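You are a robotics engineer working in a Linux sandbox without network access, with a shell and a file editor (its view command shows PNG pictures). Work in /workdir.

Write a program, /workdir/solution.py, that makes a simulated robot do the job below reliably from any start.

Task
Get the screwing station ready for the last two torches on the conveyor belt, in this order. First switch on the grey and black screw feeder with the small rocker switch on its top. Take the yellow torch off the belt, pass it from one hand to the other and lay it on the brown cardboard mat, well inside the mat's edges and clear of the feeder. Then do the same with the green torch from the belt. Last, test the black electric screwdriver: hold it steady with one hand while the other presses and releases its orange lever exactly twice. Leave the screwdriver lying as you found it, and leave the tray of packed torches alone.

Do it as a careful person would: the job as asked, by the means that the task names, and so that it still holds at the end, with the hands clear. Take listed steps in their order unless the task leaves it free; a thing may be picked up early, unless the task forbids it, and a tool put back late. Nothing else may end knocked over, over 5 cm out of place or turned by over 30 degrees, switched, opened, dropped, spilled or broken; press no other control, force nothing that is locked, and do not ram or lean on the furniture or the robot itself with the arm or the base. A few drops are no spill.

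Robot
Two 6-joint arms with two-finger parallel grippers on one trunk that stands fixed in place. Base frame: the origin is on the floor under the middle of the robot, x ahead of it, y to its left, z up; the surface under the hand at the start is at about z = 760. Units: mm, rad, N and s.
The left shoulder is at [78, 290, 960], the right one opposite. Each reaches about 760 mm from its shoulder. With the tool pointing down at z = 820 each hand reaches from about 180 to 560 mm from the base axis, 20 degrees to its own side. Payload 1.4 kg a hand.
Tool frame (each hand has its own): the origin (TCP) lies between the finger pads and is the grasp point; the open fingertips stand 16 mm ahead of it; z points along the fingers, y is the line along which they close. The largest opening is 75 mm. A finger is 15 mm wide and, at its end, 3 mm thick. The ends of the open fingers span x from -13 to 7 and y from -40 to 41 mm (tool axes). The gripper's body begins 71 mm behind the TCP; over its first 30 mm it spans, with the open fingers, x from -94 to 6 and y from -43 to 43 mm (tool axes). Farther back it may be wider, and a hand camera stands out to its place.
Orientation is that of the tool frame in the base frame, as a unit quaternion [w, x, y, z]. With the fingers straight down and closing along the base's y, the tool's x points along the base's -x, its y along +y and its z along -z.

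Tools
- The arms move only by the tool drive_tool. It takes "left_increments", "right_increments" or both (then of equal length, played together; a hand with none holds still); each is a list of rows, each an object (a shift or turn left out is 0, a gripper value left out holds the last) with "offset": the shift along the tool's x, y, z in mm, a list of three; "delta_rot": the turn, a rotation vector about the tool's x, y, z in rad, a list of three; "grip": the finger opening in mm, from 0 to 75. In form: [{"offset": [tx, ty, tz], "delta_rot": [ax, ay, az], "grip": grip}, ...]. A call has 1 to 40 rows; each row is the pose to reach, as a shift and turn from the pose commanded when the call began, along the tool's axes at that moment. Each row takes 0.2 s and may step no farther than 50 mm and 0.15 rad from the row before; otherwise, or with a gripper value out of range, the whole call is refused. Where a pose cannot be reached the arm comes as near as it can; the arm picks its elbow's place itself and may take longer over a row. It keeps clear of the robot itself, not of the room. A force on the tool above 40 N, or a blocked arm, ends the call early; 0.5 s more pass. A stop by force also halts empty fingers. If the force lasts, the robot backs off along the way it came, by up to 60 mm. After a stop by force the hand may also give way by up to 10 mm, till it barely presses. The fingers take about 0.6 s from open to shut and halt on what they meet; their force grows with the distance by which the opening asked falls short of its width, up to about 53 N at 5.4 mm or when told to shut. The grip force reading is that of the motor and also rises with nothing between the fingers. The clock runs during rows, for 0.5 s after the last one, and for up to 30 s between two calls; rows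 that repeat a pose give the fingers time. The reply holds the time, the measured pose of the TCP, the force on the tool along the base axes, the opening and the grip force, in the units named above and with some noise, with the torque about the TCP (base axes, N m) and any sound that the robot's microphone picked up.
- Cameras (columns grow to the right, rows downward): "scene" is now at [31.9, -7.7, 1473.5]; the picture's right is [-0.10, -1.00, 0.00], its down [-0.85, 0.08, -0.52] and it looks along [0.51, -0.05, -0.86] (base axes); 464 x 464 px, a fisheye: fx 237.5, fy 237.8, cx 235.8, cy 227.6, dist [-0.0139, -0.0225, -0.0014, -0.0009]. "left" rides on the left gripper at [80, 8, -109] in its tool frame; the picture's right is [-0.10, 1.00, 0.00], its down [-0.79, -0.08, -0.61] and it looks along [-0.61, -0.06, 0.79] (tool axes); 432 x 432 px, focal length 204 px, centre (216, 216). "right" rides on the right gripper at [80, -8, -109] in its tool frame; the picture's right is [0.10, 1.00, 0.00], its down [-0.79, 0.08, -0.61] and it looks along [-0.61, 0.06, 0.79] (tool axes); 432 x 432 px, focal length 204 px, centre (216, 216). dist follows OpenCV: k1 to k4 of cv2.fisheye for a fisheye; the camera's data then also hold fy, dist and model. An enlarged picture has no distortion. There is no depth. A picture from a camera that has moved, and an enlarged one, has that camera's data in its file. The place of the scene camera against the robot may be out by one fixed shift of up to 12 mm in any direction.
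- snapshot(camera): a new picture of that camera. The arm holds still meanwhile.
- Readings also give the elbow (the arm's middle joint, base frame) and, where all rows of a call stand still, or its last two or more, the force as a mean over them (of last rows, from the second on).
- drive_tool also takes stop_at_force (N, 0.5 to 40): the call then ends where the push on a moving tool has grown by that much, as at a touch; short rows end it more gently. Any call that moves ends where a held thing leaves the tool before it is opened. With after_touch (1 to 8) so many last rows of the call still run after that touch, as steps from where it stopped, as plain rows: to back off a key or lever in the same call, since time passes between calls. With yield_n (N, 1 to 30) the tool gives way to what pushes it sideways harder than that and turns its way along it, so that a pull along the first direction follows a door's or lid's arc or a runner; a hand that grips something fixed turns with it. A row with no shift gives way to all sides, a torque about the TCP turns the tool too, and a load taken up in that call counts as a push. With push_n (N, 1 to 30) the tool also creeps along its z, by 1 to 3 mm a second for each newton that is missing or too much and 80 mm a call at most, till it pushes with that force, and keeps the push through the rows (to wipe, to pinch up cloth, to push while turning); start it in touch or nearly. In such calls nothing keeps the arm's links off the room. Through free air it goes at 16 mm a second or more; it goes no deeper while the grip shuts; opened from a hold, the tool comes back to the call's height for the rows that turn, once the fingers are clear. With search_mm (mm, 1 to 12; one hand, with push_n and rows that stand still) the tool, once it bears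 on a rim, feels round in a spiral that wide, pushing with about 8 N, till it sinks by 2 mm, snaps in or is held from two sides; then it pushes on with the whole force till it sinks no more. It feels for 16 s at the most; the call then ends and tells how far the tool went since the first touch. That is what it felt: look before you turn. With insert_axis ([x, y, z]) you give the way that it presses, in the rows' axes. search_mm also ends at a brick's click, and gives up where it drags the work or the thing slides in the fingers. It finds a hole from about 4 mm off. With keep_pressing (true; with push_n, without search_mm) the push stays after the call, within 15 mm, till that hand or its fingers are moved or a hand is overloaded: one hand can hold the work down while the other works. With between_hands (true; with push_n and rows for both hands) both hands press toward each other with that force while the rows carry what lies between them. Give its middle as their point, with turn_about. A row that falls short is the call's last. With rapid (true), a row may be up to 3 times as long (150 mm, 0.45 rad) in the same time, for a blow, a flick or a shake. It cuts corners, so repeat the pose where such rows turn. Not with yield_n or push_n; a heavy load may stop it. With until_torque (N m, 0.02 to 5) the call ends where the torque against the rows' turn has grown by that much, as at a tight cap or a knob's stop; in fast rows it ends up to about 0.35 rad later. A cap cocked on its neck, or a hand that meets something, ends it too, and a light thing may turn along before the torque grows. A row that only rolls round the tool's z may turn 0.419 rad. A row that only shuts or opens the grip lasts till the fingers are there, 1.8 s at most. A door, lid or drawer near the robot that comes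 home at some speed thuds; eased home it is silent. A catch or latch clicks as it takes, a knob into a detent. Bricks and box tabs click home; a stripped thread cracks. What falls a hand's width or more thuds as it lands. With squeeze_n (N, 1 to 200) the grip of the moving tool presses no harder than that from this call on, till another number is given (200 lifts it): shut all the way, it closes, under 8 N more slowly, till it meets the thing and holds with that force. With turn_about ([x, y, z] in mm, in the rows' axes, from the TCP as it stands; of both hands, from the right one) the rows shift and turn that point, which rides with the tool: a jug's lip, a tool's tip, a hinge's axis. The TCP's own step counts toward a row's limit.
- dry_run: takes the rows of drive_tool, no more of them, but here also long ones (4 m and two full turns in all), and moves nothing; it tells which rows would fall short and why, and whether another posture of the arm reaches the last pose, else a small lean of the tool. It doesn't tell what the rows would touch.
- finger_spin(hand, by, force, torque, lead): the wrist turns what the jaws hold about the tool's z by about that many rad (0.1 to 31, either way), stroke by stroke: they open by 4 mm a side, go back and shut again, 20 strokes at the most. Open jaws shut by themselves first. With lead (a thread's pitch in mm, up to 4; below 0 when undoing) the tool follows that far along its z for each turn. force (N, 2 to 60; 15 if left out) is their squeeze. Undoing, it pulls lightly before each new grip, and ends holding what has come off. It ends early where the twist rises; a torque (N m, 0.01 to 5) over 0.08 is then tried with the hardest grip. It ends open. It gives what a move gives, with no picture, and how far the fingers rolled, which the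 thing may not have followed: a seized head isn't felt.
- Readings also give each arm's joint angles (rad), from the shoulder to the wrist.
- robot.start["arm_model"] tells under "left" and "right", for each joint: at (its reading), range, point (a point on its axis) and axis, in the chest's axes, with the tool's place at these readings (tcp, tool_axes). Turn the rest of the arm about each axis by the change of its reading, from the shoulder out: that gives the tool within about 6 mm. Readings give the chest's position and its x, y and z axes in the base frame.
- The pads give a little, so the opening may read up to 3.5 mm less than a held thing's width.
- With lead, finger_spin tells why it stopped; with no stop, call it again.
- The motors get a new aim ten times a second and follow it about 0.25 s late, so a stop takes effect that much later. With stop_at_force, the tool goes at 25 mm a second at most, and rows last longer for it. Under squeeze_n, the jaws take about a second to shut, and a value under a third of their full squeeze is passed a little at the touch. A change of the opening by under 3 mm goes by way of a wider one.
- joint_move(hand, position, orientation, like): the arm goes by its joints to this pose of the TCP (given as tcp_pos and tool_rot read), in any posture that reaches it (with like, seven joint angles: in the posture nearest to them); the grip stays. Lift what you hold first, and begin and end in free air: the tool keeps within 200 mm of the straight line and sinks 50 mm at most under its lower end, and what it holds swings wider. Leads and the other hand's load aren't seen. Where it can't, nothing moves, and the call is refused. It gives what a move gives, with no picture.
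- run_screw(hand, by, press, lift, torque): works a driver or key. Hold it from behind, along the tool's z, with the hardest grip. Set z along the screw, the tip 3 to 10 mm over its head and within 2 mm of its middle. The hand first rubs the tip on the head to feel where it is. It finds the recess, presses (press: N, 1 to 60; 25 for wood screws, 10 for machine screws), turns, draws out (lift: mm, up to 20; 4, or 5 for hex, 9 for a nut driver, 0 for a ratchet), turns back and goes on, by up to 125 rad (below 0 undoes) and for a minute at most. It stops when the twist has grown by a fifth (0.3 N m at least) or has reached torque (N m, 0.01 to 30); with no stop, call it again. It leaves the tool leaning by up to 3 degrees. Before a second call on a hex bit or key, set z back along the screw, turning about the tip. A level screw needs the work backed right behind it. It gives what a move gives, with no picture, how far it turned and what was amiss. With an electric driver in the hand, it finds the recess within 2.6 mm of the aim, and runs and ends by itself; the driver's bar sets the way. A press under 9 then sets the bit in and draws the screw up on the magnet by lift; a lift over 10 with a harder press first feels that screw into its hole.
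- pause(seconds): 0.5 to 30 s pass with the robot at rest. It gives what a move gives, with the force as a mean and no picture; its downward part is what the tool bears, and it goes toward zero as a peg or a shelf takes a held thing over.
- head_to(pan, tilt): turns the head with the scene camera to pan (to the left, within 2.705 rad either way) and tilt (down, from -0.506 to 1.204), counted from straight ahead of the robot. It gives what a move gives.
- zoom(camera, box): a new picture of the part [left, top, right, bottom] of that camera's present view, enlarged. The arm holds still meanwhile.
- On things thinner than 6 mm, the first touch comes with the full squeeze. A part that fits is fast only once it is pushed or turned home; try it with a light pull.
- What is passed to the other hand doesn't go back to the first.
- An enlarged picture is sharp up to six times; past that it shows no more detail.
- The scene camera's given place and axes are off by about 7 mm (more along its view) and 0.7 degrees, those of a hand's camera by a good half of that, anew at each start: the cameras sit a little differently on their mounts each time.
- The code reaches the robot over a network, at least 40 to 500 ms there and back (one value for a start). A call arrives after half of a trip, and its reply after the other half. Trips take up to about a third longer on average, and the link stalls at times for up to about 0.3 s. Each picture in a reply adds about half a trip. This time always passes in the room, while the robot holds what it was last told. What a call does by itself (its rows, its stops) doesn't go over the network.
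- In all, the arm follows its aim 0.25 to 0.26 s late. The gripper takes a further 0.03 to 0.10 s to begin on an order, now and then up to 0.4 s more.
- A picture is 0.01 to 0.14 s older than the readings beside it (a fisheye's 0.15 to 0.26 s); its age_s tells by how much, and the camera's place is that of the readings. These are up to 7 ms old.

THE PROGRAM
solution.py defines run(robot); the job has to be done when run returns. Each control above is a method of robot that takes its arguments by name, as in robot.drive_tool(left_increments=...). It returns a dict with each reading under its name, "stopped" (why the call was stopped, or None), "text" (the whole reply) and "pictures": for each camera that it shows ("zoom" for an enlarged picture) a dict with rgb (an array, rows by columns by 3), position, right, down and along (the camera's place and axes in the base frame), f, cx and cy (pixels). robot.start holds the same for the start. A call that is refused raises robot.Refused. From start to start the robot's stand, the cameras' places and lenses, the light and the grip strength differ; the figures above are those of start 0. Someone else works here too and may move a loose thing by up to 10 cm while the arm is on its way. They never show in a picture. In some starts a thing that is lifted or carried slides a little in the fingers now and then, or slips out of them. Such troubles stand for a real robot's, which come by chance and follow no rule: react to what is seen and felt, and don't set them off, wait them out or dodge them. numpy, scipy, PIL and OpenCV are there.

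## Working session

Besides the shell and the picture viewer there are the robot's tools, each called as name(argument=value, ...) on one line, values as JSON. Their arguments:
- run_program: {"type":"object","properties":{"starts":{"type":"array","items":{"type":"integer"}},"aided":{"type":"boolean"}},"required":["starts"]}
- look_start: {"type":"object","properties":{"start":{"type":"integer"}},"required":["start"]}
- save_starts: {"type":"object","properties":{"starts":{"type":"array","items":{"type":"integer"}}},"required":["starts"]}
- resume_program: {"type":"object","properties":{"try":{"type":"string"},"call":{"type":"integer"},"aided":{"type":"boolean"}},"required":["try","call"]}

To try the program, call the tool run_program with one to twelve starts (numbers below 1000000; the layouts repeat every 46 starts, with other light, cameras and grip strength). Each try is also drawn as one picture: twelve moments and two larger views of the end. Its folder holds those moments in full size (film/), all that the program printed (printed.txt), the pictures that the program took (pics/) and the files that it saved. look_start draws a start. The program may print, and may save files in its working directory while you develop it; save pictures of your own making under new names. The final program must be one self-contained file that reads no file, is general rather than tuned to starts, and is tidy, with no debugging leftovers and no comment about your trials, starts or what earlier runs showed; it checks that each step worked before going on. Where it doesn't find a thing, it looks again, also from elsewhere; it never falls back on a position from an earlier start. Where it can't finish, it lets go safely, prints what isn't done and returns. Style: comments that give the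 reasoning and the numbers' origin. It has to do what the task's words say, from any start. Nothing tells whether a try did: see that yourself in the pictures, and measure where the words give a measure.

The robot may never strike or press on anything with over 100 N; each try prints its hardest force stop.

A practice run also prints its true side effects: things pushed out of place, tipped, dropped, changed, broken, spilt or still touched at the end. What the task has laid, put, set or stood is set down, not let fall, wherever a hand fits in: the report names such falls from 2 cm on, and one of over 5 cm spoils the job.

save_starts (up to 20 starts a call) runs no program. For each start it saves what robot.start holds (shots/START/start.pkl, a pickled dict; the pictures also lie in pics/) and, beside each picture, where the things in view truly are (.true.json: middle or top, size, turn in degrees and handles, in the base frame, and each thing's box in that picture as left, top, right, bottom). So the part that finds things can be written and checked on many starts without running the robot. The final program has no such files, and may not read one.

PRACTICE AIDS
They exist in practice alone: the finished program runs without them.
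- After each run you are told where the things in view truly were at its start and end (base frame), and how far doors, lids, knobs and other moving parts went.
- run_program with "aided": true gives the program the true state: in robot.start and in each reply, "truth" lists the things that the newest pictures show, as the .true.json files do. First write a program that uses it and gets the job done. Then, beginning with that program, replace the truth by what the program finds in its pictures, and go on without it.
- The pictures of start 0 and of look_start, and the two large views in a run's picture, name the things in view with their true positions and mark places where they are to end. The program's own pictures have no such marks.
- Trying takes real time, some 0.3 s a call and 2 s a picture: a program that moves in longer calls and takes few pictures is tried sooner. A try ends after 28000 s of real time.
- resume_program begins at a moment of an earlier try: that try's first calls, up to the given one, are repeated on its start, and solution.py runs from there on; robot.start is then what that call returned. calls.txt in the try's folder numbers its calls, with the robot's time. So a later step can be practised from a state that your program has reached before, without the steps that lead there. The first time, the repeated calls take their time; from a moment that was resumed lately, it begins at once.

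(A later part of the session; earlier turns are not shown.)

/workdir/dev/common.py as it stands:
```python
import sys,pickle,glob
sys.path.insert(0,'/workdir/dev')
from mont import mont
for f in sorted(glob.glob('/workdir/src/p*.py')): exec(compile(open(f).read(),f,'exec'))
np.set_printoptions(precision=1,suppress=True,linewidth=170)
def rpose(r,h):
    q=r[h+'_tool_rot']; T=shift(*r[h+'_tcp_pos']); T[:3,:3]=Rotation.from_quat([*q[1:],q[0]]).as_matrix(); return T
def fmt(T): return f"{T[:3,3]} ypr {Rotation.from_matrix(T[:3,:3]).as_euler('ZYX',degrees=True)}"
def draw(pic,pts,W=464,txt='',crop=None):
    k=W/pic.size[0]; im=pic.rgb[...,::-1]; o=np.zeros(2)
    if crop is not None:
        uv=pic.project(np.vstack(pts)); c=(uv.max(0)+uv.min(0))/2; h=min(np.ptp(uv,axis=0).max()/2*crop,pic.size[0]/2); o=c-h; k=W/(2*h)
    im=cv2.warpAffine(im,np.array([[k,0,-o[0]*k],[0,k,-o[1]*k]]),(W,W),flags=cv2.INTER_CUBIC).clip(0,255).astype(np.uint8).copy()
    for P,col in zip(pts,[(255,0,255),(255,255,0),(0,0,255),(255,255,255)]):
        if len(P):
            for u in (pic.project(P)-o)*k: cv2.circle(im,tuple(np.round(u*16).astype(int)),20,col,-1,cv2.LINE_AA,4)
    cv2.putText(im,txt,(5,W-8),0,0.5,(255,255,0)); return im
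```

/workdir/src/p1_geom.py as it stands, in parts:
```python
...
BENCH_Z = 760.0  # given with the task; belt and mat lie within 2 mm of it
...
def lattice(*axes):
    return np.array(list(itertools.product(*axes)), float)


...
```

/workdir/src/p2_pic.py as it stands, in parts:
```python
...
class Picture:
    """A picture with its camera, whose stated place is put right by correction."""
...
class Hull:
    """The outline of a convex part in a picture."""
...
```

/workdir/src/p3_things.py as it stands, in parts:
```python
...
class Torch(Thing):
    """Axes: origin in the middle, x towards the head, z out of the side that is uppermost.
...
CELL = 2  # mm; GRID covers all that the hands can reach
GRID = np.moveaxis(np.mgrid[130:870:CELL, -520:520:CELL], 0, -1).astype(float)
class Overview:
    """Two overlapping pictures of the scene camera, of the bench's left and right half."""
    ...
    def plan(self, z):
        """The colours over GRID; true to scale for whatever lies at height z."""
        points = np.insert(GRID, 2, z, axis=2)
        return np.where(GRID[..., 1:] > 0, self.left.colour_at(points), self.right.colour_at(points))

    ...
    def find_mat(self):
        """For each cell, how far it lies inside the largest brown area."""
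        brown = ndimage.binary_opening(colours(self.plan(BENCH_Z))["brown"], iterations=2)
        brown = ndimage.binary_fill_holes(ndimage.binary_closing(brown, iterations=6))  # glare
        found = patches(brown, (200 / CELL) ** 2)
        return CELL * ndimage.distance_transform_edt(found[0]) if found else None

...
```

run_program(starts=[5,6,7,8,9,10,11,12])

```text
start 5: the program ran to its end; ended at 295 s after 205 calls; force stops 0; side effects: none; picture: runs/013_start5/film.png
truly, at the start (base frame, mm): feeder power switch middle [521.0, -107.0, 904.0], turned to -12.0 degrees (shut -12.0, open 12.0); unscrewed torch middle [603.0, 150.0, 782.0], turned -90.0 degrees; taped cardboard mat top [385.0, 170.0, 762.0], turned -90.0 degrees; unscrewed torch middle [604.0, 270.0, 782.0], turned -90.0 degrees; electric screwdriver middle [326.0, -143.0, 782.0], turned -165.0 degrees; screwdriver lever middle [314.0, -146.0, 799.0], turned to -0.0 degrees (shut 0.0, open 4.0); torch plug slider middle [300.0, 353.0, 861.0], slid to 0.0 (shut 0.0, open 16.0); torch switch middle [385.0, 354.0, 873.0], slid to -0.0 (shut 0.0, open 5.0); screwed torch middle [363.0, 358.0, 853.0], turned 92.0 degrees; screwdriver cord middle [268.0, -501.0, 766.0]; spare bit middle [327.0, -375.0, 766.0], turned 173.0 degrees; bit box middle [340.0, -375.0, 771.0], turned -94.0 degrees; spare bit middle [340.0, -375.0, 766.0], turned 176.0 degrees; spare bit middle [354.0, -375.0, 766.0], turned 179.0 degrees; count slip middle [370.0, -480.0, 761.0], its own corners [[323.0, -436.0, 760.0], [313.0, -509.0, 760.0], [417.0, -524.0, 760.0], [427.0, -451.0, 760.0]], 100% lying open; feeder plug middle [509.0, -370.0, 845.0], turned -90.0 degrees
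truly, at the end (base frame, mm): feeder power switch middle [521.0, -107.0, 904.0], turned to 12.0 degrees (shut -12.0, open 12.0); unscrewed torch middle [394.0, 115.0, 785.0], turned 106.0 degrees; taped cardboard mat top [385.0, 170.0, 762.0], turned -90.0 degrees; unscrewed torch middle [358.0, 234.0, 785.0], turned 120.0 degrees; electric screwdriver middle [326.0, -143.0, 781.0], turned -165.0 degrees; screwdriver lever middle [313.0, -147.0, 799.0], turned to -0.0 degrees (shut 0.0, open 4.0); torch switch middle [385.0, 354.0, 873.0], slid to -0.0 (shut 0.0, open 5.0); screwed torch middle [363.0, 358.0, 853.0], turned 92.0 degrees; feeder plug middle [509.0, -370.0, 845.0], turned -90.0 degrees; torch plug slider middle [300.0, 353.0, 861.0], slid to 0.0 (shut 0.0, open 16.0); screwed torch middle [363.0, 454.0, 834.0], turned 86.0 degrees; screwed torch middle [329.0, 402.0, 824.0], turned -63.0 degrees; screwed torch middle [326.0, 494.0, 826.0], turned -61.0 degrees; screw box middle [420.0, -243.0, 790.0], turned -88.0 degrees; screwed torch middle [327.0, 431.0, 788.0], turned -87.0 degrees; screwdriver plug middle [509.0, -560.0, 845.0], turned -90.0 degrees
truly, parts that move: feeder power switch turns from -12 (shut) to 12 (open) degrees: -12 at the start, -12 to 12 on the way, 12 at the end; screwdriver lever turns from 0 (shut) to 4 (open) degrees: -0 at the start, -0 to 3.6 on the way, -0 at the end; torch plug slider slides from 0 (shut) to 16 (open) mm: 0 at the start, 0 to 0 on the way, 0 at the end; torch switch slides from 0 (shut) to 5 (open) mm: -0 at the start, -0 to -0 on the way, -0 at the end; direction switch slides from 0 (shut) to 6 (open) mm: 0 at the start, 0 to 0 on the way, 0 at the end; screwdriver bit turns from 0 (shut) to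 360 (open) degrees: -0 at the start, -0 to 36016.7 on the way, 36016.7 at the end

start 6: the program ran to its end; ended at 385 s after 247 calls; force stops 0; side effects: none; picture: runs/013_start6/film.png
truly, at the start (base frame, mm): feeder power switch middle [471.0, -157.0, 904.0], turned to -12.0 degrees (shut -12.0, open 12.0); unscrewed torch middle [553.0, 100.0, 782.0], turned -90.0 degrees; taped cardboard mat top [335.0, 120.0, 762.0], turned -90.0 degrees; unscrewed torch middle [554.0, 220.0, 782.0], turned -90.0 degrees; electric screwdriver middle [276.0, -193.0, 782.0], turned -165.0 degrees; screwdriver lever middle [264.0, -196.0, 799.0], turned to -0.0 degrees (shut 0.0, open 4.0); torch switch middle [344.0, 307.0, 872.0], slid to -0.0 (shut 0.0, open 5.0); torch plug slider middle [259.0, 306.0, 861.0], slid to 0.0 (shut 0.0, open 16.0); direction switch middle [285.0, -263.0, 795.0], slid to 0.0 (shut 0.0, open 6.0); screwed torch middle [321.0, 311.0, 853.0], turned 92.0 degrees; screw box middle [369.0, -293.0, 790.0], turned -88.0 degrees; feeder plug middle [459.0, -420.0, 845.0], turned -90.0 degrees; screwed torch middle [280.0, 353.0, 824.0], turned -62.0 degrees; bit box middle [290.0, -425.0, 771.0], turned -94.0 degrees; spare bit middle [304.0, -425.0, 766.0], turned 179.0 degrees; spare bit middle [290.0, -425.0, 766.0], turned 176.0 degrees
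truly, at the end (base frame, mm): feeder power switch middle [471.0, -157.0, 904.0], turned to 12.0 degrees (shut -12.0, open 12.0); unscrewed torch middle [362.0, 105.0, 785.0], turned 151.0 degrees; taped cardboard mat top [335.0, 120.0, 762.0], turned -90.0 degrees; unscrewed torch middle [246.0, 126.0, 785.0], turned 180.0 degrees; electric screwdriver middle [275.0, -193.0, 782.0], turned -165.0 degrees; screwdriver lever middle [263.0, -196.0, 799.0], turned to -0.0 degrees (shut 0.0, open 4.0); torch switch middle [344.0, 307.0, 872.0], slid to -0.0 (shut 0.0, open 5.0); feeder plug middle [459.0, -420.0, 845.0], turned -90.0 degrees; screwed torch middle [321.0, 311.0, 853.0], turned 92.0 degrees; screwed torch middle [312.0, 406.0, 834.0], turned 83.0 degrees; torch plug slider middle [259.0, 306.0, 861.0], slid to 0.0 (shut 0.0, open 16.0); screwed torch middle [280.0, 353.0, 824.0], turned -62.0 degrees; feeder cord middle [445.0, -321.0, 771.0]; screw box middle [370.0, -293.0, 790.0], turned -88.0 degrees; screwed torch middle [276.0, 445.0, 825.0], turned -61.0 degrees; screwed torch middle [277.0, 382.0, 789.0], turned -87.0 degrees
truly, parts that move: feeder power switch turns from -12 (shut) to 12 (open) degrees: -12 at the start, -12 to 12 on the way, 12 at the end; screwdriver lever turns from 0 (shut) to 4 (open) degrees: -0 at the start, -0 to 3.6 on the way, -0 at the end; torch switch slides from 0 (shut) to 5 (open) mm: -0 at the start, -0 to -0 on the way, -0 at the end; torch plug slider slides from 0 (shut) to 16 (open) mm: 0 at the start, 0 to 0 on the way, 0 at the end; direction switch slides from 0 (shut) to 6 (open) mm: 0 at the start, 0 to 0 on the way, 0 at the end; screwdriver bit turns from 0 (shut) to 360 (open) degrees: -0 at the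 start, -0 to 33584.5 on the way, 33584.5 at the end
Trouble (pass the green torch and lay it on the mat): the green torch is not where it was seen
Trouble (pass the green torch and lay it on the mat): the green torch is not where it was seen
Trouble (pass the green torch and lay it on the mat): the green torch is not where it was seen
Trouble (pass the green torch and lay it on the mat): the green torch is not where it was seen
Trouble (pass the green torch and lay it on the mat): the green torch is not where it was seen
Trouble (pass the green torch and lay it on the mat): the green torch is not where it was seen

start 7: the program ran to its end; ended at 271 s after 202 calls; force stops 0; side effects: none; picture: runs/013_start7/film.png
truly, at the start (base frame, mm): feeder power switch middle [521.0, -207.0, 904.0], turned to -12.0 degrees (shut -12.0, open 12.0); unscrewed torch middle [603.0, 50.0, 782.0], turned -90.0 degrees; taped cardboard mat top [385.0, 70.0, 762.0], turned -90.0 degrees; unscrewed torch middle [604.0, 170.0, 782.0], turned -90.0 degrees; electric screwdriver middle [326.0, -243.0, 782.0], turned -165.0 degrees; screwdriver lever middle [314.0, -246.0, 799.0], turned to -0.0 degrees (shut 0.0, open 4.0); torch plug slider middle [300.0, 253.0, 861.0], slid to 0.0 (shut 0.0, open 16.0); screwdriver bit middle [293.0, -115.0, 781.0], turned to -0.0 degrees (shut 0.0, open 360.0); torch switch middle [386.0, 254.0, 873.0], slid to -0.0 (shut 0.0, open 5.0); screwed torch middle [363.0, 258.0, 853.0], turned 92.0 degrees; screw feeder middle [458.0, -158.0, 832.0], turned -94.0 degrees; screwed torch middle [329.0, 302.0, 824.0], turned -63.0 degrees; screw box middle [419.0, -343.0, 790.0], turned -88.0 degrees; screwed torch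 middle [375.0, 277.0, 791.0], turned -88.0 degrees; screwed torch middle [363.0, 354.0, 834.0], turned 86.0 degrees; screwed torch middle [327.0, 331.0, 788.0], turned -88.0 degrees
truly, at the end (base frame, mm): feeder power switch middle [521.0, -207.0, 904.0], turned to 12.0 degrees (shut -12.0, open 12.0); unscrewed torch middle [374.0, 22.0, 785.0], turned 91.0 degrees; taped cardboard mat top [385.0, 70.0, 762.0], turned -90.0 degrees; unscrewed torch middle [372.0, 130.0, 785.0], turned 89.0 degrees; electric screwdriver middle [326.0, -243.0, 782.0], turned -165.0 degrees; screwdriver lever middle [314.0, -246.0, 799.0], turned to -0.0 degrees (shut 0.0, open 4.0); torch switch middle [386.0, 254.0, 873.0], slid to -0.0 (shut 0.0, open 5.0); screwed torch middle [363.0, 354.0, 834.0], turned 86.0 degrees; screwed torch middle [363.0, 258.0, 853.0], turned 92.0 degrees; feeder plug middle [509.0, -470.0, 845.0], turned -90.0 degrees; torch plug slider middle [300.0, 253.0, 861.0], slid to 0.0 (shut 0.0, open 16.0); screwed torch middle [326.0, 394.0, 826.0], turned -61.0 degrees; screwed torch middle [329.0, 302.0, 824.0], turned -63.0 degrees; screw box middle [419.0, -343.0, 790.0], turned -88.0 degrees; screwed torch middle [316.0, 496.0, 874.0], turned 118.0 degrees; screwed torch middle [310.0, 446.0, 835.0], turned 105.0 degrees
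truly, parts that move: feeder power switch turns from -12 (shut) to 12 (open) degrees: -12 at the start, -12 to 12 on the way, 12 at the end; screwdriver lever turns from 0 (shut) to 4 (open) degrees: -0 at the start, -0 to 3.6 on the way, -0 at the end; torch plug slider slides from 0 (shut) to 16 (open) mm: 0 at the start, 0 to 0 on the way, 0 at the end; screwdriver bit turns from 0 (shut) to 360 (open) degrees: -0 at the start, -0 to 34733.2 on the way, 34733.2 at the end; torch switch slides from 0 (shut) to 5 (open) mm: -0 at the start, -0 to -0 on the way, -0 at the end; direction switch slides from 0 (shut) to 6 (open) mm: 0 at the start, 0 to 0 on the way, -0 at the end
Trouble (test the screwdriver): the screwdriver is not where it was seen

start 8: the program ran to its end; ended at 250 s after 183 calls; force stops 0; side effects: none; picture: runs/013_start8/film.png
truly, at the start (base frame, mm): unscrewed torch middle [653.0, 100.0, 782.0], turned -90.0 degrees; taped cardboard mat top [435.0, 120.0, 762.0], turned -90.0 degrees; unscrewed torch middle [654.0, 220.0, 782.0], turned -90.0 degrees; electric screwdriver middle [376.0, -193.0, 782.0], turned -165.0 degrees; screwdriver lever middle [364.0, -196.0, 799.0], turned to -0.0 degrees (shut 0.0, open 4.0); torch plug slider middle [350.0, 303.0, 861.0], slid to 0.0 (shut 0.0, open 16.0); torch switch middle [436.0, 304.0, 873.0], slid to -0.0 (shut 0.0, open 5.0); screwed torch middle [413.0, 308.0, 853.0], turned 92.0 degrees; screwdriver cord middle [317.0, -551.0, 766.0]; spare bit middle [377.0, -425.0, 766.0], turned 173.0 degrees; bit box middle [390.0, -425.0, 771.0], turned -94.0 degrees; spare bit middle [390.0, -425.0, 766.0], turned 176.0 degrees; spare bit middle [403.0, -425.0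, 766.0], turned 179.0 degrees; screwed torch middle [379.0, 352.0, 824.0], turned -63.0 degrees; count slip middle [420.0, -530.0, 761.0], its own corners [[373.0, -486.0, 760.0], [363.0, -559.0, 760.0], [467.0, -574.0, 760.0], [477.0, -501.0, 760.0]], 100% lying open; screwed torch middle [425.0, 327.0, 791.0], turned -88.0 degrees
truly, at the end (base frame, mm): feeder power switch middle [571.0, -157.0, 904.0], turned to 12.0 degrees (shut -12.0, open 12.0); unscrewed torch middle [392.0, 153.0, 785.0], turned 91.0 degrees; taped cardboard mat top [435.0, 120.0, 762.0], turned -90.0 degrees; unscrewed torch middle [453.0, 47.0, 785.0], turned 92.0 degrees; electric screwdriver middle [377.0, -193.0, 781.0], turned -165.0 degrees; screwdriver lever middle [364.0, -197.0, 799.0], turned to -0.0 degrees (shut 0.0, open 4.0); torch switch middle [436.0, 304.0, 873.0], slid to -0.0 (shut 0.0, open 5.0); screwed torch middle [413.0, 308.0, 853.0], turned 92.0 degrees; screwed torch middle [413.0, 404.0, 834.0], turned 86.0 degrees; torch plug slider middle [350.0, 303.0, 861.0], slid to 0.0 (shut 0.0, open 16.0); screwed torch middle [379.0, 352.0, 824.0], turned -63.0 degrees; screwed torch middle [376.0, 444.0, 826.0], turned -61.0 degrees; feeder plug middle [559.0, -420.0, 845.0], turned -90.0 degrees; screwed torch middle [366.0, 546.0, 874.0], turned 118.0 degrees; screwed torch middle [360.0, 496.0, 835.0], turned 105.0 degrees; screwed torch middle [425.0, 327.0, 791.0], turned -88.0 degrees
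truly, parts that move: screwdriver lever turns from 0 (shut) to 4 (open) degrees: -0 at the start, -0 to 3.6 on the way, -0 at the end; torch plug slider slides from 0 (shut) to 16 (open) mm: 0 at the start, 0 to 0 on the way, 0 at the end; torch switch slides from 0 (shut) to 5 (open) mm: -0 at the start, -0 to -0 on the way, -0 at the end; feeder power switch turns from -12 (shut) to 12 (open) degrees: -12 at the start, -12 to 12 on the way, 12 at the end; direction switch slides from 0 (shut) to 6 (open) mm: 0 at the start, 0 to 0 on the way, -0 at the end; screwdriver bit turns from 0 (shut) to 360 (open) degrees: -0 at the start, -0 to 33758.7 on the way, 33758.7 at the end

start 9: the program ran to its end; ended at 275 s after 182 calls; force stops 0; side effects: none; picture: runs/013_start9/film.png
truly, at the start (base frame, mm): feeder power switch middle [521.0, -157.0, 904.0], turned to -12.0 degrees (shut -12.0, open 12.0); unscrewed torch middle [603.0, 100.0, 782.0], turned -90.0 degrees; taped cardboard mat top [385.0, 120.0, 762.0], turned -90.0 degrees; unscrewed torch middle [604.0, 220.0, 782.0], turned -90.0 degrees; electric screwdriver middle [326.0, -193.0, 782.0], turned -165.0 degrees; screwdriver lever middle [314.0, -196.0, 799.0], turned to -0.0 degrees (shut 0.0, open 4.0); torch plug slider middle [300.0, 303.0, 861.0], slid to 0.0 (shut 0.0, open 16.0); torch switch middle [386.0, 304.0, 873.0], slid to -0.0 (shut 0.0, open 5.0); screwed torch middle [363.0, 308.0, 853.0], turned 92.0 degrees; spare bit middle [327.0, -425.0, 766.0], turned 173.0 degrees; screwdriver cord middle [267.0, -551.0, 766.0]; bit box middle [340.0, -425.0, 771.0], turned -94.0 degrees; spare bit middle [340.0, -425.0, 766.0], turned 176.0 degrees;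 spare bit middle [353.0, -425.0, 766.0], turned 179.0 degrees; count slip middle [370.0, -530.0, 761.0], its own corners [[323.0, -486.0, 760.0], [313.0, -559.0, 760.0], [417.0, -574.0, 760.0], [427.0, -501.0, 760.0]], 100% lying open; screwed torch middle [329.0, 352.0, 824.0], turned -63.0 degrees
truly, at the end (base frame, mm): feeder power switch middle [521.0, -157.0, 904.0], turned to 12.0 degrees (shut -12.0, open 12.0); unscrewed torch middle [357.0, 81.0, 785.0], turned 90.0 degrees; taped cardboard mat top [385.0, 120.0, 762.0], turned -90.0 degrees; unscrewed torch middle [369.0, 202.0, 785.0], turned 106.0 degrees; electric screwdriver middle [327.0, -193.0, 781.0], turned -165.0 degrees; screwdriver lever middle [314.0, -196.0, 799.0], turned to -0.0 degrees (shut 0.0, open 4.0); torch switch middle [386.0, 304.0, 873.0], slid to -0.0 (shut 0.0, open 5.0); feeder plug middle [509.0, -420.0, 845.0], turned -90.0 degrees; screwed torch middle [363.0, 308.0, 853.0], turned 92.0 degrees; screwed torch middle [363.0, 404.0, 834.0], turned 86.0 degrees; torch plug slider middle [300.0, 303.0, 861.0], slid to 0.0 (shut 0.0, open 16.0); screwed torch middle [329.0, 352.0, 824.0], turned -63.0 degrees; screwed torch middle [326.0, 444.0, 826.0], turned -61.0 degrees; screwed torch middle [365.0, 438.0, 788.0], turned -89.0 degrees; screw box middle [419.0, -293.0, 790.0], turned -88.0 degrees; screwed torch middle [327.0, 381.0, 788.0], turned -88.0 degrees
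truly, parts that move: feeder power switch turns from -12 (shut) to 12 (open) degrees: -12 at the start, -12 to 12 on the way, 12 at the end; screwdriver lever turns from 0 (shut) to 4 (open) degrees: -0 at the start, -0 to 3.6 on the way, -0 at the end; torch plug slider slides from 0 (shut) to 16 (open) mm: 0 at the start, 0 to 0 on the way, 0 at the end; torch switch slides from 0 (shut) to 5 (open) mm: -0 at the start, -0 to -0 on the way, -0 at the end; direction switch slides from 0 (shut) to 6 (open) mm: 0 at the start, 0 to 0 on the way, 0 at the end; screwdriver bit turns from 0 (shut) to 360 (open) degrees: -0 at the start, -0 to 32083.1 on the way, 32083.1 at the end

start 10: the program ran to its end; ended at 252 s after 186 calls; force stops 0; side effects: none; picture: runs/013_start10/film.png
truly, at the start (base frame, mm): feeder power switch middle [521.0, -107.0, 904.0], turned to -12.0 degrees (shut -12.0, open 12.0); unscrewed torch middle [603.0, 150.0, 782.0], turned -90.0 degrees; taped cardboard mat top [385.0, 170.0, 762.0], turned -90.0 degrees; unscrewed torch middle [604.0, 270.0, 782.0], turned -90.0 degrees; electric screwdriver middle [326.0, -143.0, 782.0], turned -165.0 degrees; screwdriver lever middle [314.0, -146.0, 799.0], turned to -0.0 degrees (shut 0.0, open 4.0); screwdriver cord middle [267.0, -501.0, 766.0]; torch plug slider middle [300.0, 353.0, 861.0], slid to 0.0 (shut 0.0, open 16.0); spare bit middle [327.0, -375.0, 766.0], turned 173.0 degrees; bit box middle [340.0, -375.0, 771.0], turned -94.0 degrees; spare bit middle [340.0, -375.0, 766.0], turned 176.0 degrees; spare bit middle [353.0, -375.0, 766.0], turned 179.0 degrees; torch switch middle [386.0, 354.0, 873.0], slid to -0.0 (shut 0.0, open 5.0); count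 slip middle [370.0, -480.0, 761.0], its own corners [[323.0, -436.0, 760.0], [313.0, -509.0, 760.0], [417.0, -524.0, 760.0], [427.0, -451.0, 760.0]], 100% lying open; screwed torch middle [363.0, 358.0, 853.0], turned 92.0 degrees; feeder plug middle [509.0, -370.0, 845.0], turned -90.0 degrees
truly, at the end (base frame, mm): unscrewed torch middle [394.0, 114.0, 785.0], turned 104.0 degrees; taped cardboard mat top [385.0, 170.0, 762.0], turned -90.0 degrees; unscrewed torch middle [341.0, 228.0, 785.0], turned 119.0 degrees; electric screwdriver middle [327.0, -144.0, 781.0], turned -165.0 degrees; screwdriver lever middle [314.0, -147.0, 799.0], turned to -0.0 degrees (shut 0.0, open 4.0); torch switch middle [386.0, 354.0, 873.0], slid to -0.0 (shut 0.0, open 5.0); screwed torch middle [363.0, 358.0, 853.0], turned 92.0 degrees; feeder plug middle [509.0, -370.0, 845.0], turned -90.0 degrees; torch plug slider middle [300.0, 353.0, 861.0], slid to 0.0 (shut 0.0, open 16.0); screwed torch middle [363.0, 454.0, 834.0], turned 86.0 degrees; screwed torch middle [329.0, 402.0, 824.0], turned -63.0 degrees; screwdriver plug middle [509.0, -560.0, 845.0], turned -90.0 degrees; screwed torch middle [326.0, 494.0, 826.0], turned -61.0 degrees; screwed torch middle [327.0, 431.0, 788.0], turned -88.0 degrees; bit box middle [340.0, -375.0, 771.0], turned -94.0 degrees; screw box middle [420.0, -243.0, 790.0], turned -88.0 degrees
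truly, parts that move: feeder power switch turns from -12 (shut) to 12 (open) degrees: -12 at the start, -12 to 12 on the way, 12 at the end; screwdriver lever turns from 0 (shut) to 4 (open) degrees: -0 at the start, -0 to 3.6 on the way, -0 at the end; torch plug slider slides from 0 (shut) to 16 (open) mm: 0 at the start, 0 to 0 on the way, 0 at the end; torch switch slides from 0 (shut) to 5 (open) mm: -0 at the start, -0 to -0 on the way, -0 at the end; direction switch slides from 0 (shut) to 6 (open) mm: 0 at the start, 0 to 0 on the way, 0 at the end; screwdriver bit turns from 0 (shut) to 360 (open) degrees: -0 at the start, -0 to 32760.4 on the way, 32760.4 at the end

start 11: the program ran to its end; ended at 106 s after 72 calls; force stops 0; side effects: belt torch is still touched; picture: runs/013_start11/film.png
truly, at the start (base frame, mm): unscrewed torch middle [553.0, 100.0, 782.0], turned -90.0 degrees; taped cardboard mat top [335.0, 120.0, 762.0], turned -90.0 degrees; unscrewed torch middle [554.0, 220.0, 782.0], turned -90.0 degrees; electric screwdriver middle [276.0, -193.0, 782.0], turned -165.0 degrees; screwdriver lever middle [264.0, -196.0, 799.0], turned to -0.0 degrees (shut 0.0, open 4.0); direction switch middle [285.0, -263.0, 795.0], slid to 0.0 (shut 0.0, open 6.0); screw box middle [369.0, -293.0, 790.0], turned -88.0 degrees; feeder plug middle [459.0, -420.0, 845.0], turned -90.0 degrees; torch plug slider middle [258.0, 307.0, 860.0], slid to 0.0 (shut 0.0, open 16.0); torch switch middle [343.0, 307.0, 872.0], slid to -0.0 (shut 0.0, open 5.0); screwed torch middle [321.0, 311.0, 853.0], turned 92.0 degrees; bit box middle [290.0, -425.0, 771.0], turned -94.0 degrees; spare bit middle [304.0, -425.0, 766.0],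 turned 179.0 degrees; spare bit middle [290.0, -425.0, 766.0], turned 176.0 degrees; spare bit middle [277.0, -425.0, 766.0], turned 173.0 degrees; feeder cord middle [445.0, -321.0, 771.0]
truly, at the end (base frame, mm): unscrewed torch middle [407.0, 109.0, 928.0], turned -169.0 degrees; taped cardboard mat top [335.0, 120.0, 762.0], turned -90.0 degrees; unscrewed torch middle [554.0, 220.0, 782.0], turned -90.0 degrees; electric screwdriver middle [276.0, -193.0, 782.0], turned -165.0 degrees; screwdriver lever middle [264.0, -196.0, 799.0], turned to -0.0 degrees (shut 0.0, open 4.0); torch switch middle [343.0, 307.0, 872.0], slid to -0.0 (shut 0.0, open 5.0); screwed torch middle [321.0, 311.0, 853.0], turned 92.0 degrees; screwed torch middle [312.0, 406.0, 834.0], turned 83.0 degrees; screw feeder middle [408.0, -107.0, 832.0], turned -93.0 degrees; torch plug slider middle [258.0, 307.0, 860.0], slid to 0.0 (shut 0.0, open 16.0); screwed torch middle [280.0, 353.0, 824.0], turned -62.0 degrees; screwed torch middle [325.0, 327.0, 791.0], turned -88.0 degrees; screwed torch middle [276.0, 446.0, 825.0], turned -61.0 degrees; screwdriver bit middle [243.0, -65.0, 781.0], turned to -0.0 degrees (shut 0.0, open 360.0); screwed torch middle [277.0, 382.0, 789.0], turned -87.0 degrees; screwed torch middle [260.0, 497.0, 835.0], turned 105.0 degrees
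truly, parts that move: screwdriver lever turns from 0 (shut) to 4 (open) degrees: -0 at the start, -0 to -0 on the way, -0 at the end; direction switch slides from 0 (shut) to 6 (open) mm: 0 at the start, 0 to 0 on the way, 0 at the end; torch plug slider slides from 0 (shut) to 16 (open) mm: 0 at the start, 0 to 0 on the way, 0 at the end; torch switch slides from 0 (shut) to 5 (open) mm: -0 at the start, -0 to -0 on the way, -0 at the end; feeder power switch turns from -12 (shut) to 12 (open) degrees: -12 at the start, -12 to 12 on the way, 12 at the end; screwdriver bit turns from 0 (shut) to 360 (open) degrees: -0 at the start, -0 to -0 on the way, -0 at the end
Trouble (pass the yellow torch and lay it on the mat): no room on the mat
Trouble (pass the yellow torch and lay it on the mat): no room on the mat
Trouble (pass the yellow torch and lay it on the mat): no room on the mat
Trouble (pass the yellow torch and lay it on the mat): no room on the mat
Trouble (pass the yellow torch and lay it on the mat): no room on the mat
Trouble (pass the yellow torch and lay it on the mat): no room on the mat
Trouble (pass the yellow torch and lay it on the mat): no room on the mat
    ~~~~~~~~~~~~~~^^
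  File "solution.py", line 1085, in let_go
    self.lay_down(arm)
    ~~~~~~~~~~~~~^^^^^
  File "solution.py", line 1061, in lay_down
    spot = self.plan_spot(arm)
  File "solution.py", line 1242, in g
    pre and pre(s,*a,**k); n=len(_LOG); t=_tm.process_time(); r=f(s,*a,**k); _T['n']=len(_LOG)-n; _T['cpu']=round(_tm.process_time()-t,1); post and post(s,r,*a,**k); return r
                                                                ~^^^^^^^^^^
  File "solution.py", line 1007, in plan_spot
    raise Trouble("no room on the mat")
<run_path>.Trouble: no room on the mat

start 12: the program ran to its end; ended at 260 s after 189 calls; force stops 0; side effects: none; picture: runs/013_start12/film.png
truly, at the start (base frame, mm): feeder power switch middle [521.0, -207.0, 904.0], turned to -12.0 degrees (shut -12.0, open 12.0); unscrewed torch middle [603.0, 50.0, 782.0], turned -90.0 degrees; taped cardboard mat top [385.0, 70.0, 762.0], turned -90.0 degrees; unscrewed torch middle [604.0, 170.0, 782.0], turned -90.0 degrees; electric screwdriver middle [326.0, -243.0, 782.0], turned -165.0 degrees; screwdriver lever middle [314.0, -246.0, 799.0], turned to -0.0 degrees (shut 0.0, open 4.0); direction switch middle [335.0, -313.0, 795.0], slid to 0.0 (shut 0.0, open 6.0); torch plug slider middle [300.0, 253.0, 861.0], slid to 0.0 (shut 0.0, open 16.0); screw feeder middle [458.0, -158.0, 832.0], turned -94.0 degrees; screwdriver bit middle [293.0, -115.0, 781.0], turned to -0.0 degrees (shut 0.0, open 360.0); torch switch middle [386.0, 254.0, 873.0], slid to -0.0 (shut 0.0, open 5.0); screwed torch middle [363.0, 258.0, 853.0], turned 92.0 degrees; screw box middle [419.0, -343.0, 790.0], turned -88.0 degrees; screwed torch middle [329.0, 302.0, 824.0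], turned -63.0 degrees; screwed torch middle [375.0, 277.0, 791.0], turned -88.0 degrees; feeder cord middle [495.0, -371.0, 771.0]
truly, at the end (base frame, mm): feeder power switch middle [521.0, -207.0, 904.0], turned to 12.0 degrees (shut -12.0, open 12.0); unscrewed torch middle [379.0, 42.0, 785.0], turned 94.0 degrees; taped cardboard mat top [385.0, 70.0, 762.0], turned -90.0 degrees; unscrewed torch middle [363.0, 150.0, 785.0], turned 94.0 degrees; electric screwdriver middle [327.0, -244.0, 781.0], turned -165.0 degrees; screwdriver lever middle [314.0, -247.0, 799.0], turned to -0.0 degrees (shut 0.0, open 4.0); feeder plug middle [509.0, -470.0, 845.0], turned -90.0 degrees; torch switch middle [386.0, 254.0, 873.0], slid to -0.0 (shut 0.0, open 5.0); screwed torch middle [363.0, 354.0, 834.0], turned 86.0 degrees; screwed torch middle [316.0, 496.0, 874.0], turned 118.0 degrees; screwed torch middle [326.0, 394.0, 826.0], turned -61.0 degrees; screw box middle [420.0, -343.0, 790.0], turned -88.0 degrees; screwed torch middle [363.0, 258.0, 853.0], turned 92.0 degrees; screwed torch middle [310.0, 446.0, 835.0], turned 105.0 degrees; screwed torch middle [329.0, 302.0, 824.0], turned -63.0 degrees; screwed torch middle [365.0, 388.0, 788.0], turned -89.0 degrees
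truly, parts that move: feeder power switch turns from -12 (shut) to 12 (open) degrees: -12 at the start, -12 to 12 on the way, 12 at the end; screwdriver lever turns from 0 (shut) to 4 (open) degrees: -0 at the start, -0 to 3.6 on the way, -0 at the end; direction switch slides from 0 (shut) to 6 (open) mm: 0 at the start, 0 to 0 on the way, 0 at the end; torch plug slider slides from 0 (shut) to 16 (open) mm: 0 at the start, 0 to 0 on the way, 0 at the end; screwdriver bit turns from 0 (shut) to 360 (open) degrees: -0 at the start, -0 to 34174.6 on the way, 34174.6 at the end; torch switch slides from 0 (shut) to 5 (open) mm: -0 at the start, -0 to -0 on the way, -0 at the end
```

```bash
cd /workdir && grep -v "settle\|times; it" runs/013_start11/dbg.txt | cut -c1-200 | head -50; echo; grep -v "settle\|times; it" runs/013_start6/dbg.txt | grep -A1 -B1 "Trouble" | cut -c1-200; echo;  grep -v "settle\|times; it" runs/013_start7/dbg.txt | grep -A3 -B8 "Trouble" | cut -c1-200
```

```text
  2   3.3 calib left True [ 0.2 -1.2 -2.2]
  4   6.5 calib right True [ 3.1 -3.7 -2.7]
  4   6.5 ## Done: look round
  9   9.6 survey 0.6 feeder [ 481.1 -157.5] -4 r0 screwd [ 284.3 -186.6] 106 r-43 yellow [561.8 104.6] -1 r-5 green  [568.7 229.5] -1 r4
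 11  14.0   fit 0 r feeder q 1.00  [ 472.4 -160.3  901.8][ -4.4   0.3 -10.3] d [-8.5 -3.4 -6.2][ -0.3   0.3 -10.3]
 11  14.0 offset right [8.7 2.8 0. ]
 15  18.9   fit 1 r feeder q 1.00  [ 473.8 -161.9  902.9][ -5.2   0.7 -11.9] d [ 1.6 -1.7  0.8][-0.7  0.5 -1.6]
 18  21.9   fit 2 r feeder q 1.00  [ 474.2 -161.5  903. ][ -6.    0.8 -12.8] d [0.3 0.4 0.1][-0.7  0.2 -0.8]
 23  29.4 TEXT ['heard: click']
 27  34.8 press True deepest [ 1.9 -0.3  1.8] 929.6/0 928.7/1 926.5/2 923.6/2 921.3/3 921.2/4 923.0/-2 944.7/-1 936.6/2
 28  34.8   fit 3 r feeder q 1.00  [ 471.8 -161.1  903.2][-5.1  1.7 11.7] d [-2.3  0.2  0.2][ 0.8  1.7 11.7]
 29  37.4 ## Done: switch on the feeder
 32  40.0 survey 0.7 feeder [ 480.6 -158.2] -4 r0 screwd [ 283.5 -186.7] 105 r-41 yellow [562.1 105. ] -2 r-3 green  [569.4 227.6] 1 r-1
 32  40.0 plan_pass 2.4 left (-62, 0, 44) [428.1  96.4 927.4][-79.8  -0.7   9.7] mid [433.7  26.7]
 34  47.0   fit 4 l yellow q 0.89 like 1.00 [548.8 106.  773.6][-0.1 -0.9  0.1] d [-13.9   1.2  -9. ][1.6 2.2 3.6]
 34  47.0 offset left [13.4 -1.   0. ]
 36  49.7   fit 5 l yellow q 0.92 like 1.00 [552.5 104.6 772.9][ 0.1 -1.   1.1] d [ 3.7 -1.4 -0.8][ 0.1 -0.1  0.9]
 41  55.9   fit 6 l yellow q 0.78 like 1.00 [556.2 104.3 772. ][ 0.1 -2.6  1. ] d [ 3.7 -0.4 -1. ][ 0.1 -1.6 -0.1]
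 43  59.3 grip left (0,) 40.2 [491.6 105.  772.6] F [-0.2 -0.6  3. ]
 45  61.5   fit 7 l yellow q 0.77 like 1.00 [559.5 109.6 809.7][-0.6 -0.2  2.1] d [12.5 -0.1 -0.3][-0.4 -0.2  0.1]
 45  61.5   fit 8 l yellow q 0.80 like 1.00 [561.2 109.9 810.1][-1.   0.1  2.2] d [ 12.2   0.2 -13.5][-0.8 10.1 -0. ]
 45  61.5   fit 9 l yellow q 0.68 like 1.00 [564.4 110.2 794.8][-0.1 11.3  1.1] d [19.3 -0.  -0.7][-0.3  1.3 -0.9]
 45  61.5   fit 10 l yellow q 0.20 like 0.40 [544.8 109.  834.3][ -1.2 -22.8   2. ] d [ 0.9  0.1 -0.5][-0.2 -0.8 -0.3]
 45  61.5   fit 11 l yellow q 0.34 like 1.00 [541.  110.4 791. ][-0.2 20.8  2.1] d [-1.8 -0.1  4.5][-0.7 -1.2  0.2]
 47  67.8   fit 12 l yellow q 0.83 like 1.00 [410.6  99.5 919.1][-79.4   0.7   9.2] d [0.5 1.2 0.2][0.  0.2 0.7]
 47  67.8   fit 13 l yellow q 0.85 like 1.00 [410.7  99.3 919.1][-79.4   0.6   9.6] d [ -1.1   1.2 -13.6][-0.  10.1  0.9]
 50  73.7   fit 14 r yellow q 0.74 like 0.86 [407.3 107.7 937.1][-80.1   5.   11.5] d [-16.3  -9.7  11.4][-1.3  4.5  2.2]
 52  76.2   fit 15 r yellow q 0.84 like 1.00 [408.7 109.8 935. ][-79.9   2.7  10.6] d [-1.7  1.3 -2.6][ 0.6 -2.2 -0.9]
 56  81.0   fit 16 r yellow q 0.98 like 1.00 [408.9 110.2 932.6][-79.1  -0.5  11.4] d [-0.2 -0.2 -2.4][ 1.4 -3.   0.8]
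 58  84.4 grip right (0,) 42.3 [412.6  93.6 935.7] F [ 2.  -1.1  2.8]
 60  86.8 grip left (62,) 62.3 [401.2 174.3 933.4] F [-2.9 -0.6 -0.2]
 62  88.9 grip right (0,) 42.3 [412.3  93.2 934.8] F [0.5 0.  1.1]
 63  88.9   fit 17 r yellow q 1.00 like 1.00 [409.8 110.5 931.6][-80.4  -0.5  11.3] d [-0.5 -0.3  1.2][ 0.2 -0.2  0.2]
 65  95.3 ## Trouble (pass the yellow torch and lay it on the mat): no room on the mat
 66  96.8 ## Trouble (pass the yellow torch and lay it on the mat): no room on the mat
 67  98.3 ## Trouble (pass the yellow torch and lay it on the mat): no room on the mat
 68  99.8 ## Trouble (pass the yellow torch and lay it on the mat): no room on the mat
 69 101.3 ## Trouble (pass the yellow torch and lay it on the mat): no room on the mat
 70 102.8 ## Trouble (pass the yellow torch and lay it on the mat): no room on the mat
 71 104.3 ## Trouble (pass the yellow torch and lay it on the mat): no room on the mat
 72 105.8 Traceback (most recent call last):
  File "solution.py", line 1257, in run
    try: _run(_Rec(robot))
         ~~~~^^^^^^^^^^^^^
  File "solution.py", line 1210, in run
    station.let_go()
    ~~~~~~~~~~~~~~^^
  File "solution.py", line 1085, in let_go
    self.lay_down(arm)
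    ~~~~~~~~~~~~~^^^^^

100 145.4   fit 25 l green  q 0.89 like 0.50 [556.6 209.3 801.5][ 0.9 -5.5 -2.5] d [ 6.3  3.4 17.1][ 1.4 -2.1 -6.7]
100 145.4 ## Trouble (pass the green torch and lay it on the mat): the green torch is not where it was seen
105 151.7 survey 0.7 feeder [ 472.9 -163.3] -4 r0 screwd [ 275.  -192.6] 106 r-42 yellow [358.4 106. ] -116 r3 green  [557.5 227.1] -0 r4
--
107 158.4   fit 26 l green  q 0.87 like 0.57 [556.6 208.9 801.6][ 0.9 -5.6 -2.3] d [ 6.2  2.9 17.2][ 1.4 -2.2 -6.2]
107 158.4 ## Trouble (pass the green torch and lay it on the mat): the green torch is not where it was seen
112 164.7 survey 0.8 feeder [ 473. -163.] -4 r0 screwd [ 275.1 -192.5] 106 r-42 yellow [358.6 106.2] -116 r3 green  [557.4 227.1] -0 r4
--
114 171.8   fit 27 l green  q 0.86 like 0.43 [557.1 209.1 801. ][ 0.9 -5.6 -2.2] d [ 6.7  3.3 16.6][ 1.5 -2.3 -6.2]
114 171.8 ## Trouble (pass the green torch and lay it on the mat): the green torch is not where it was seen
119 178.1 survey 0.8 feeder [ 472.9 -163.3] -4 r0 screwd [ 275.4 -192.5] 106 r-43 green  [557.5 227.1] -0 r4
--
121 185.0   fit 28 l green  q 0.87 like 0.43 [556.6 208.8 801.5][ 0.8 -5.5 -2.5] d [ 6.2  2.9 17.1][ 1.4 -2.2 -6.6]
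121 185.0 ## Trouble (pass the green torch and lay it on the mat): the green torch is not where it was seen
126 191.4 survey 0.9 feeder [ 472.9 -163.3] -4 r0 screwd [ 275.3 -192.4] 106 r-43 yellow [358.7 106.2] -116 r3 green  [557.4 227.1] -0 r4
--
128 198.6   fit 29 l green  q 0.87 like 0.50 [557.4 209.9 800.9][ 1.  -5.8 -1.8] d [ 7.   3.9 16.4][ 1.5 -2.4 -5.9]
128 198.6 ## Trouble (pass the green torch and lay it on the mat): the green torch is not where it was seen
133 205.0 survey 0.8 feeder [ 473. -163.] -4 r0 screwd [ 275.5 -192.5] 106 r-44 yellow [356.9 106.1] -118 r1 green  [557.4 227.1] -0 r4
--
135 212.0   fit 30 l green  q 0.86 like 0.50 [557.1 208.8 801.1][ 0.9 -5.6 -2.5] d [ 6.7  2.9 16.7][ 1.4 -2.3 -6.5]
135 212.0 ## Trouble (pass the green torch and lay it on the mat): the green torch is not where it was seen
140 218.4 survey 0.8 feeder [ 472.9 -163.3] -4 r0 screwd [ 275.3 -192.5] 106 r-43 yellow [361.4 111.2] -116 r3 green  [557.5 227.1] -0 r4

131 180.6 survey 0.9 feeder [ 526.  -196.3] -3 r0 screwd [ 337.2 -230.2] 106 r-43 yellow [380.1  32.6] -178 r7 green  [376.2 140. ] 180 r5
131 180.6 offset right [7.1 0.9 0. ]
131 180.6 ## Done: pass the green torch and lay it on the mat
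133 180.6 survey 0.9 feeder [ 526.  -196.3] -3 r0 screwd [ 337.3 -230.2] 106 r-44 green  [376.2 140. ] 180 r5 yellow [380.   32.6] -178 r7
135 187.4   fit 38 l screwd q 0.70  [ 328.1 -256.5  776.7][104.2   0.6 -36.3] d [-9.4  7.1 -0.3][-1.3  1.7  7.3]
135 187.4 offset left [ 9.2 26.2  0. ]
137 190.0   fit 39 l screwd q 0.74  [ 327.9 -250.2  781. ][103.2  -1.2 -37.8] d [ 6.1 -3.6  2.7][-1.8 -0.8 -1.5]
141 193.8   fit 40 l screwd q 0.56  [ 325.6 -253.6  780.7][101.6  -1.  -34.5] d [-2.9  2.5  1.7][-1.2  1.1  3.3]
141 193.8 ## Trouble (test the screwdriver): the screwdriver is not where it was seen
146 202.4 survey 0.9 feeder [ 526.  -196.3] -3 r0 screwd [ 337.2 -230.3] 106 r-43 green  [376.2 140. ] 180 r5 yellow [380.   32.5] -178 r7
148 208.1   fit 41 l screwd q 0.77  [ 328.6 -251.1  779.3][103.6  -0.4 -39.6] d [ 5.   0.2 -3.3][-2.4  1.4  3.5]
148 208.1 offset left [ 8.6 20.9  0. ]
```

View /workdir/runs/013_start11/film.png

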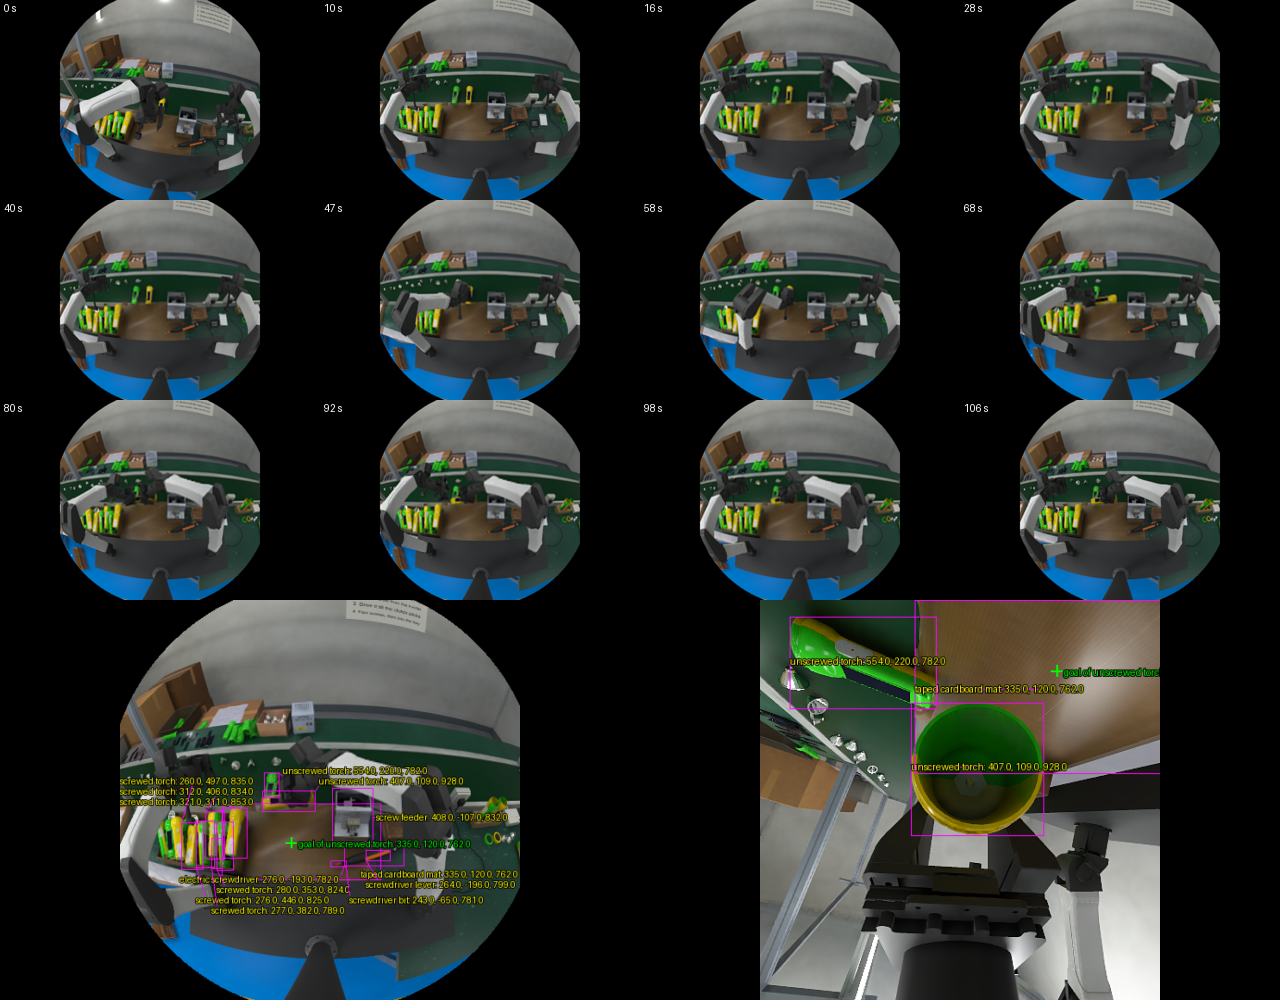

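```bash
cd /workdir && cat > dev/load.py <<'E'
from common import *
import json,os
from PIL import Image
def load(run):
    """log of a run, with the pictures put back"""
    L=pickle.load(open(f'/workdir/runs/{run}/log.pkl','rb'))
    files=sorted(glob.glob(f'/workdir/runs/{run}/pics/*_zoom.png'))
    zooms=[(i,e) for i,e in enumerate(L['log']) if e[0]=='zoom']
    assert len(files)==len(zooms),(len(files),len(zooms))
    L['file']={i:f for (i,e),f in zip(zooms,files)}
    return L
def data(L,i):
    return {**L['log'][i][2]['pictures']['zoom'],'rgb':np.array(Image.open(L['file'][i]).convert('RGB'))}
def views(L):
    idx=[i for i,e in enumerate(L['log']) if e[0]=='zoom' and e[1]['camera']=='scene']
    return [(a,Overview(Picture(data(L,a)),Picture(data(L,b)))) for a,b in zip(idx[::2],idx[1::2])]
def fitpic(L,k):
    F=L['fits'][k]; d=data(L,F['n']-1); pic=Picture(d,F['eye']-np.array(d['position']))
    finger = np.vstack([lattice((-4, 6), (0, 3.4), (16,)), lattice((-94, 6), (0, 22), (-56,))])
    pic.fingers = [Hull(pic, F['tool'], (finger + (0, F['opening'] / 2, 0)) * (1, side, 1)) for side in (-1, 1)]
    th={'y':lambda:Torch('yellow'),'g':lambda:Torch('green'),'f':Feeder,'s':Screwdriver}[F['name'][0]]()
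    if F['roll'] is not None: th.roll=F['roll']
    return F,pic,th
MS=np.array([(385,170),(335,120),(385,70),(435,120),(385,120)],float)
def startno(run): return int(run.split('start')[1])
def runs(*pre): return [os.path.basename(r) for p in pre for r in sorted(glob.glob(f'/workdir/runs/{p}*'),key=lambda r:(r[:17],startno(r))) if os.path.exists(r+'/log.pkl')]
E
cat dev/mont.py; cat > dev/m1.py <<'E'
from load import *
ims=[]
for run in ['013_start11','011_start0','012_start3','013_start6']:
    L=load(run); i,v=views(L)[0]; rgb=v.plan(BENCH_Z); M=MS[startno(run)%5]
    im=rgb[...,::-1].clip(0,255).astype(np.uint8).copy()
    mat=v.find_mat()
    cs,_=cv2.findContours((mat>0).astype(np.uint8),cv2.RETR_LIST,cv2.CHAIN_APPROX_NONE); cv2.drawContours(im,cs,-1,(255,0,255),1)
    c=((M-GRID[0,0])/CELL)[::-1].astype(int); cv2.rectangle(im,tuple(c-70),tuple(c+70),(255,255,0),1)
    im=cv2.resize(im[:260][::-1,::-1],None,fx=1.25,fy=1.25)
    ims.append(im)
cv2.imwrite('/tmp/a.png',np.vstack([np.hstack(ims[:2]),np.hstack(ims[2:])]))
E
python3 dev/m1.py
```

```text
import sys,cv2,numpy as np
def mont(files,out,cols=3,size=None):
    ims=[cv2.imread(f) if isinstance(f,str) else f for f in files]
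    if size: ims=[cv2.resize(i,(size,int(size*i.shape[0]/i.shape[1])),interpolation=cv2.INTER_CUBIC if size>i.shape[1] else cv2.INTER_AREA) for i in ims]
    h=max(i.shape[0] for i in ims); w=max(i.shape[1] for i in ims)
    rows=(len(ims)+cols-1)//cols
    M=np.zeros((rows*h,cols*w,3),np.uint8)
    for k,i in enumerate(ims):
        M[k//cols*h:k//cols*h+i.shape[0],k%cols*w:k%cols*w+i.shape[1]]=i
    cv2.imwrite(out,M)
if __name__=='__main__':
    mont(sys.argv[4:],sys.argv[1],int(sys.argv[2]),int(sys.argv[3]) or None)Traceback (most recent call last):
  File "/workdir/dev/m1.py", line 4, in <module>
    L=load(run); i,v=views(L)[0]; rgb=v.plan(BENCH_Z); M=MS[startno(run)%5]
  File "/workdir/dev/load.py", line 6, in load
    L=pickle.load(open(f'/workdir/runs/{run}/log.pkl','rb'))
                  ~~~~^^^^^^^^^^^^^^^^^^^^^^^^^^^^^^^^^^^^^
FileNotFoundError: [Errno 2] No such file or directory: '/workdir/runs/011_start0/log.pkl'
```

View /tmp/a.png

```text
The path /tmp/a.png does not exist. Please provide a valid path.
```

```bash
cd /workdir; ls runs/011_start0 runs/012_start3 runs/013_start6; ls runs/*/log.pkl; sed -i "s/'011_start0'/'013_start10'/" dev/m1.py; python3 dev/m1.py; ls -la /tmp/a.png
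```

```text
runs/011_start0:
calls.txt
film
film.png
pics
printed.txt
solution.py

runs/012_start3:
calls.txt
dbg.txt
film
film.png
log.pkl
pics
printed.txt
solution.py

runs/013_start6:
calls.txt
dbg.txt
film
film.png
log.pkl
pics
printed.txt
solution.py
runs/006_start0/log.pkl
runs/007_start0/log.pkl
runs/007_start1/log.pkl
runs/007_start2/log.pkl
runs/007_start3/log.pkl
runs/007_start4/log.pkl
runs/007_start5/log.pkl
runs/008_start4/log.pkl
runs/009_start4/log.pkl
runs/012_start1/log.pkl
runs/012_start2/log.pkl
runs/012_start3/log.pkl
runs/013_start10/log.pkl
runs/013_start11/log.pkl
runs/013_start12/log.pkl
runs/013_start5/log.pkl
runs/013_start6/log.pkl
runs/013_start7/log.pkl
runs/013_start8/log.pkl
runs/013_start9/log.pkl
-rw-r--r-- 1 agent agent 1002352 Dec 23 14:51 /tmp/a.png
```

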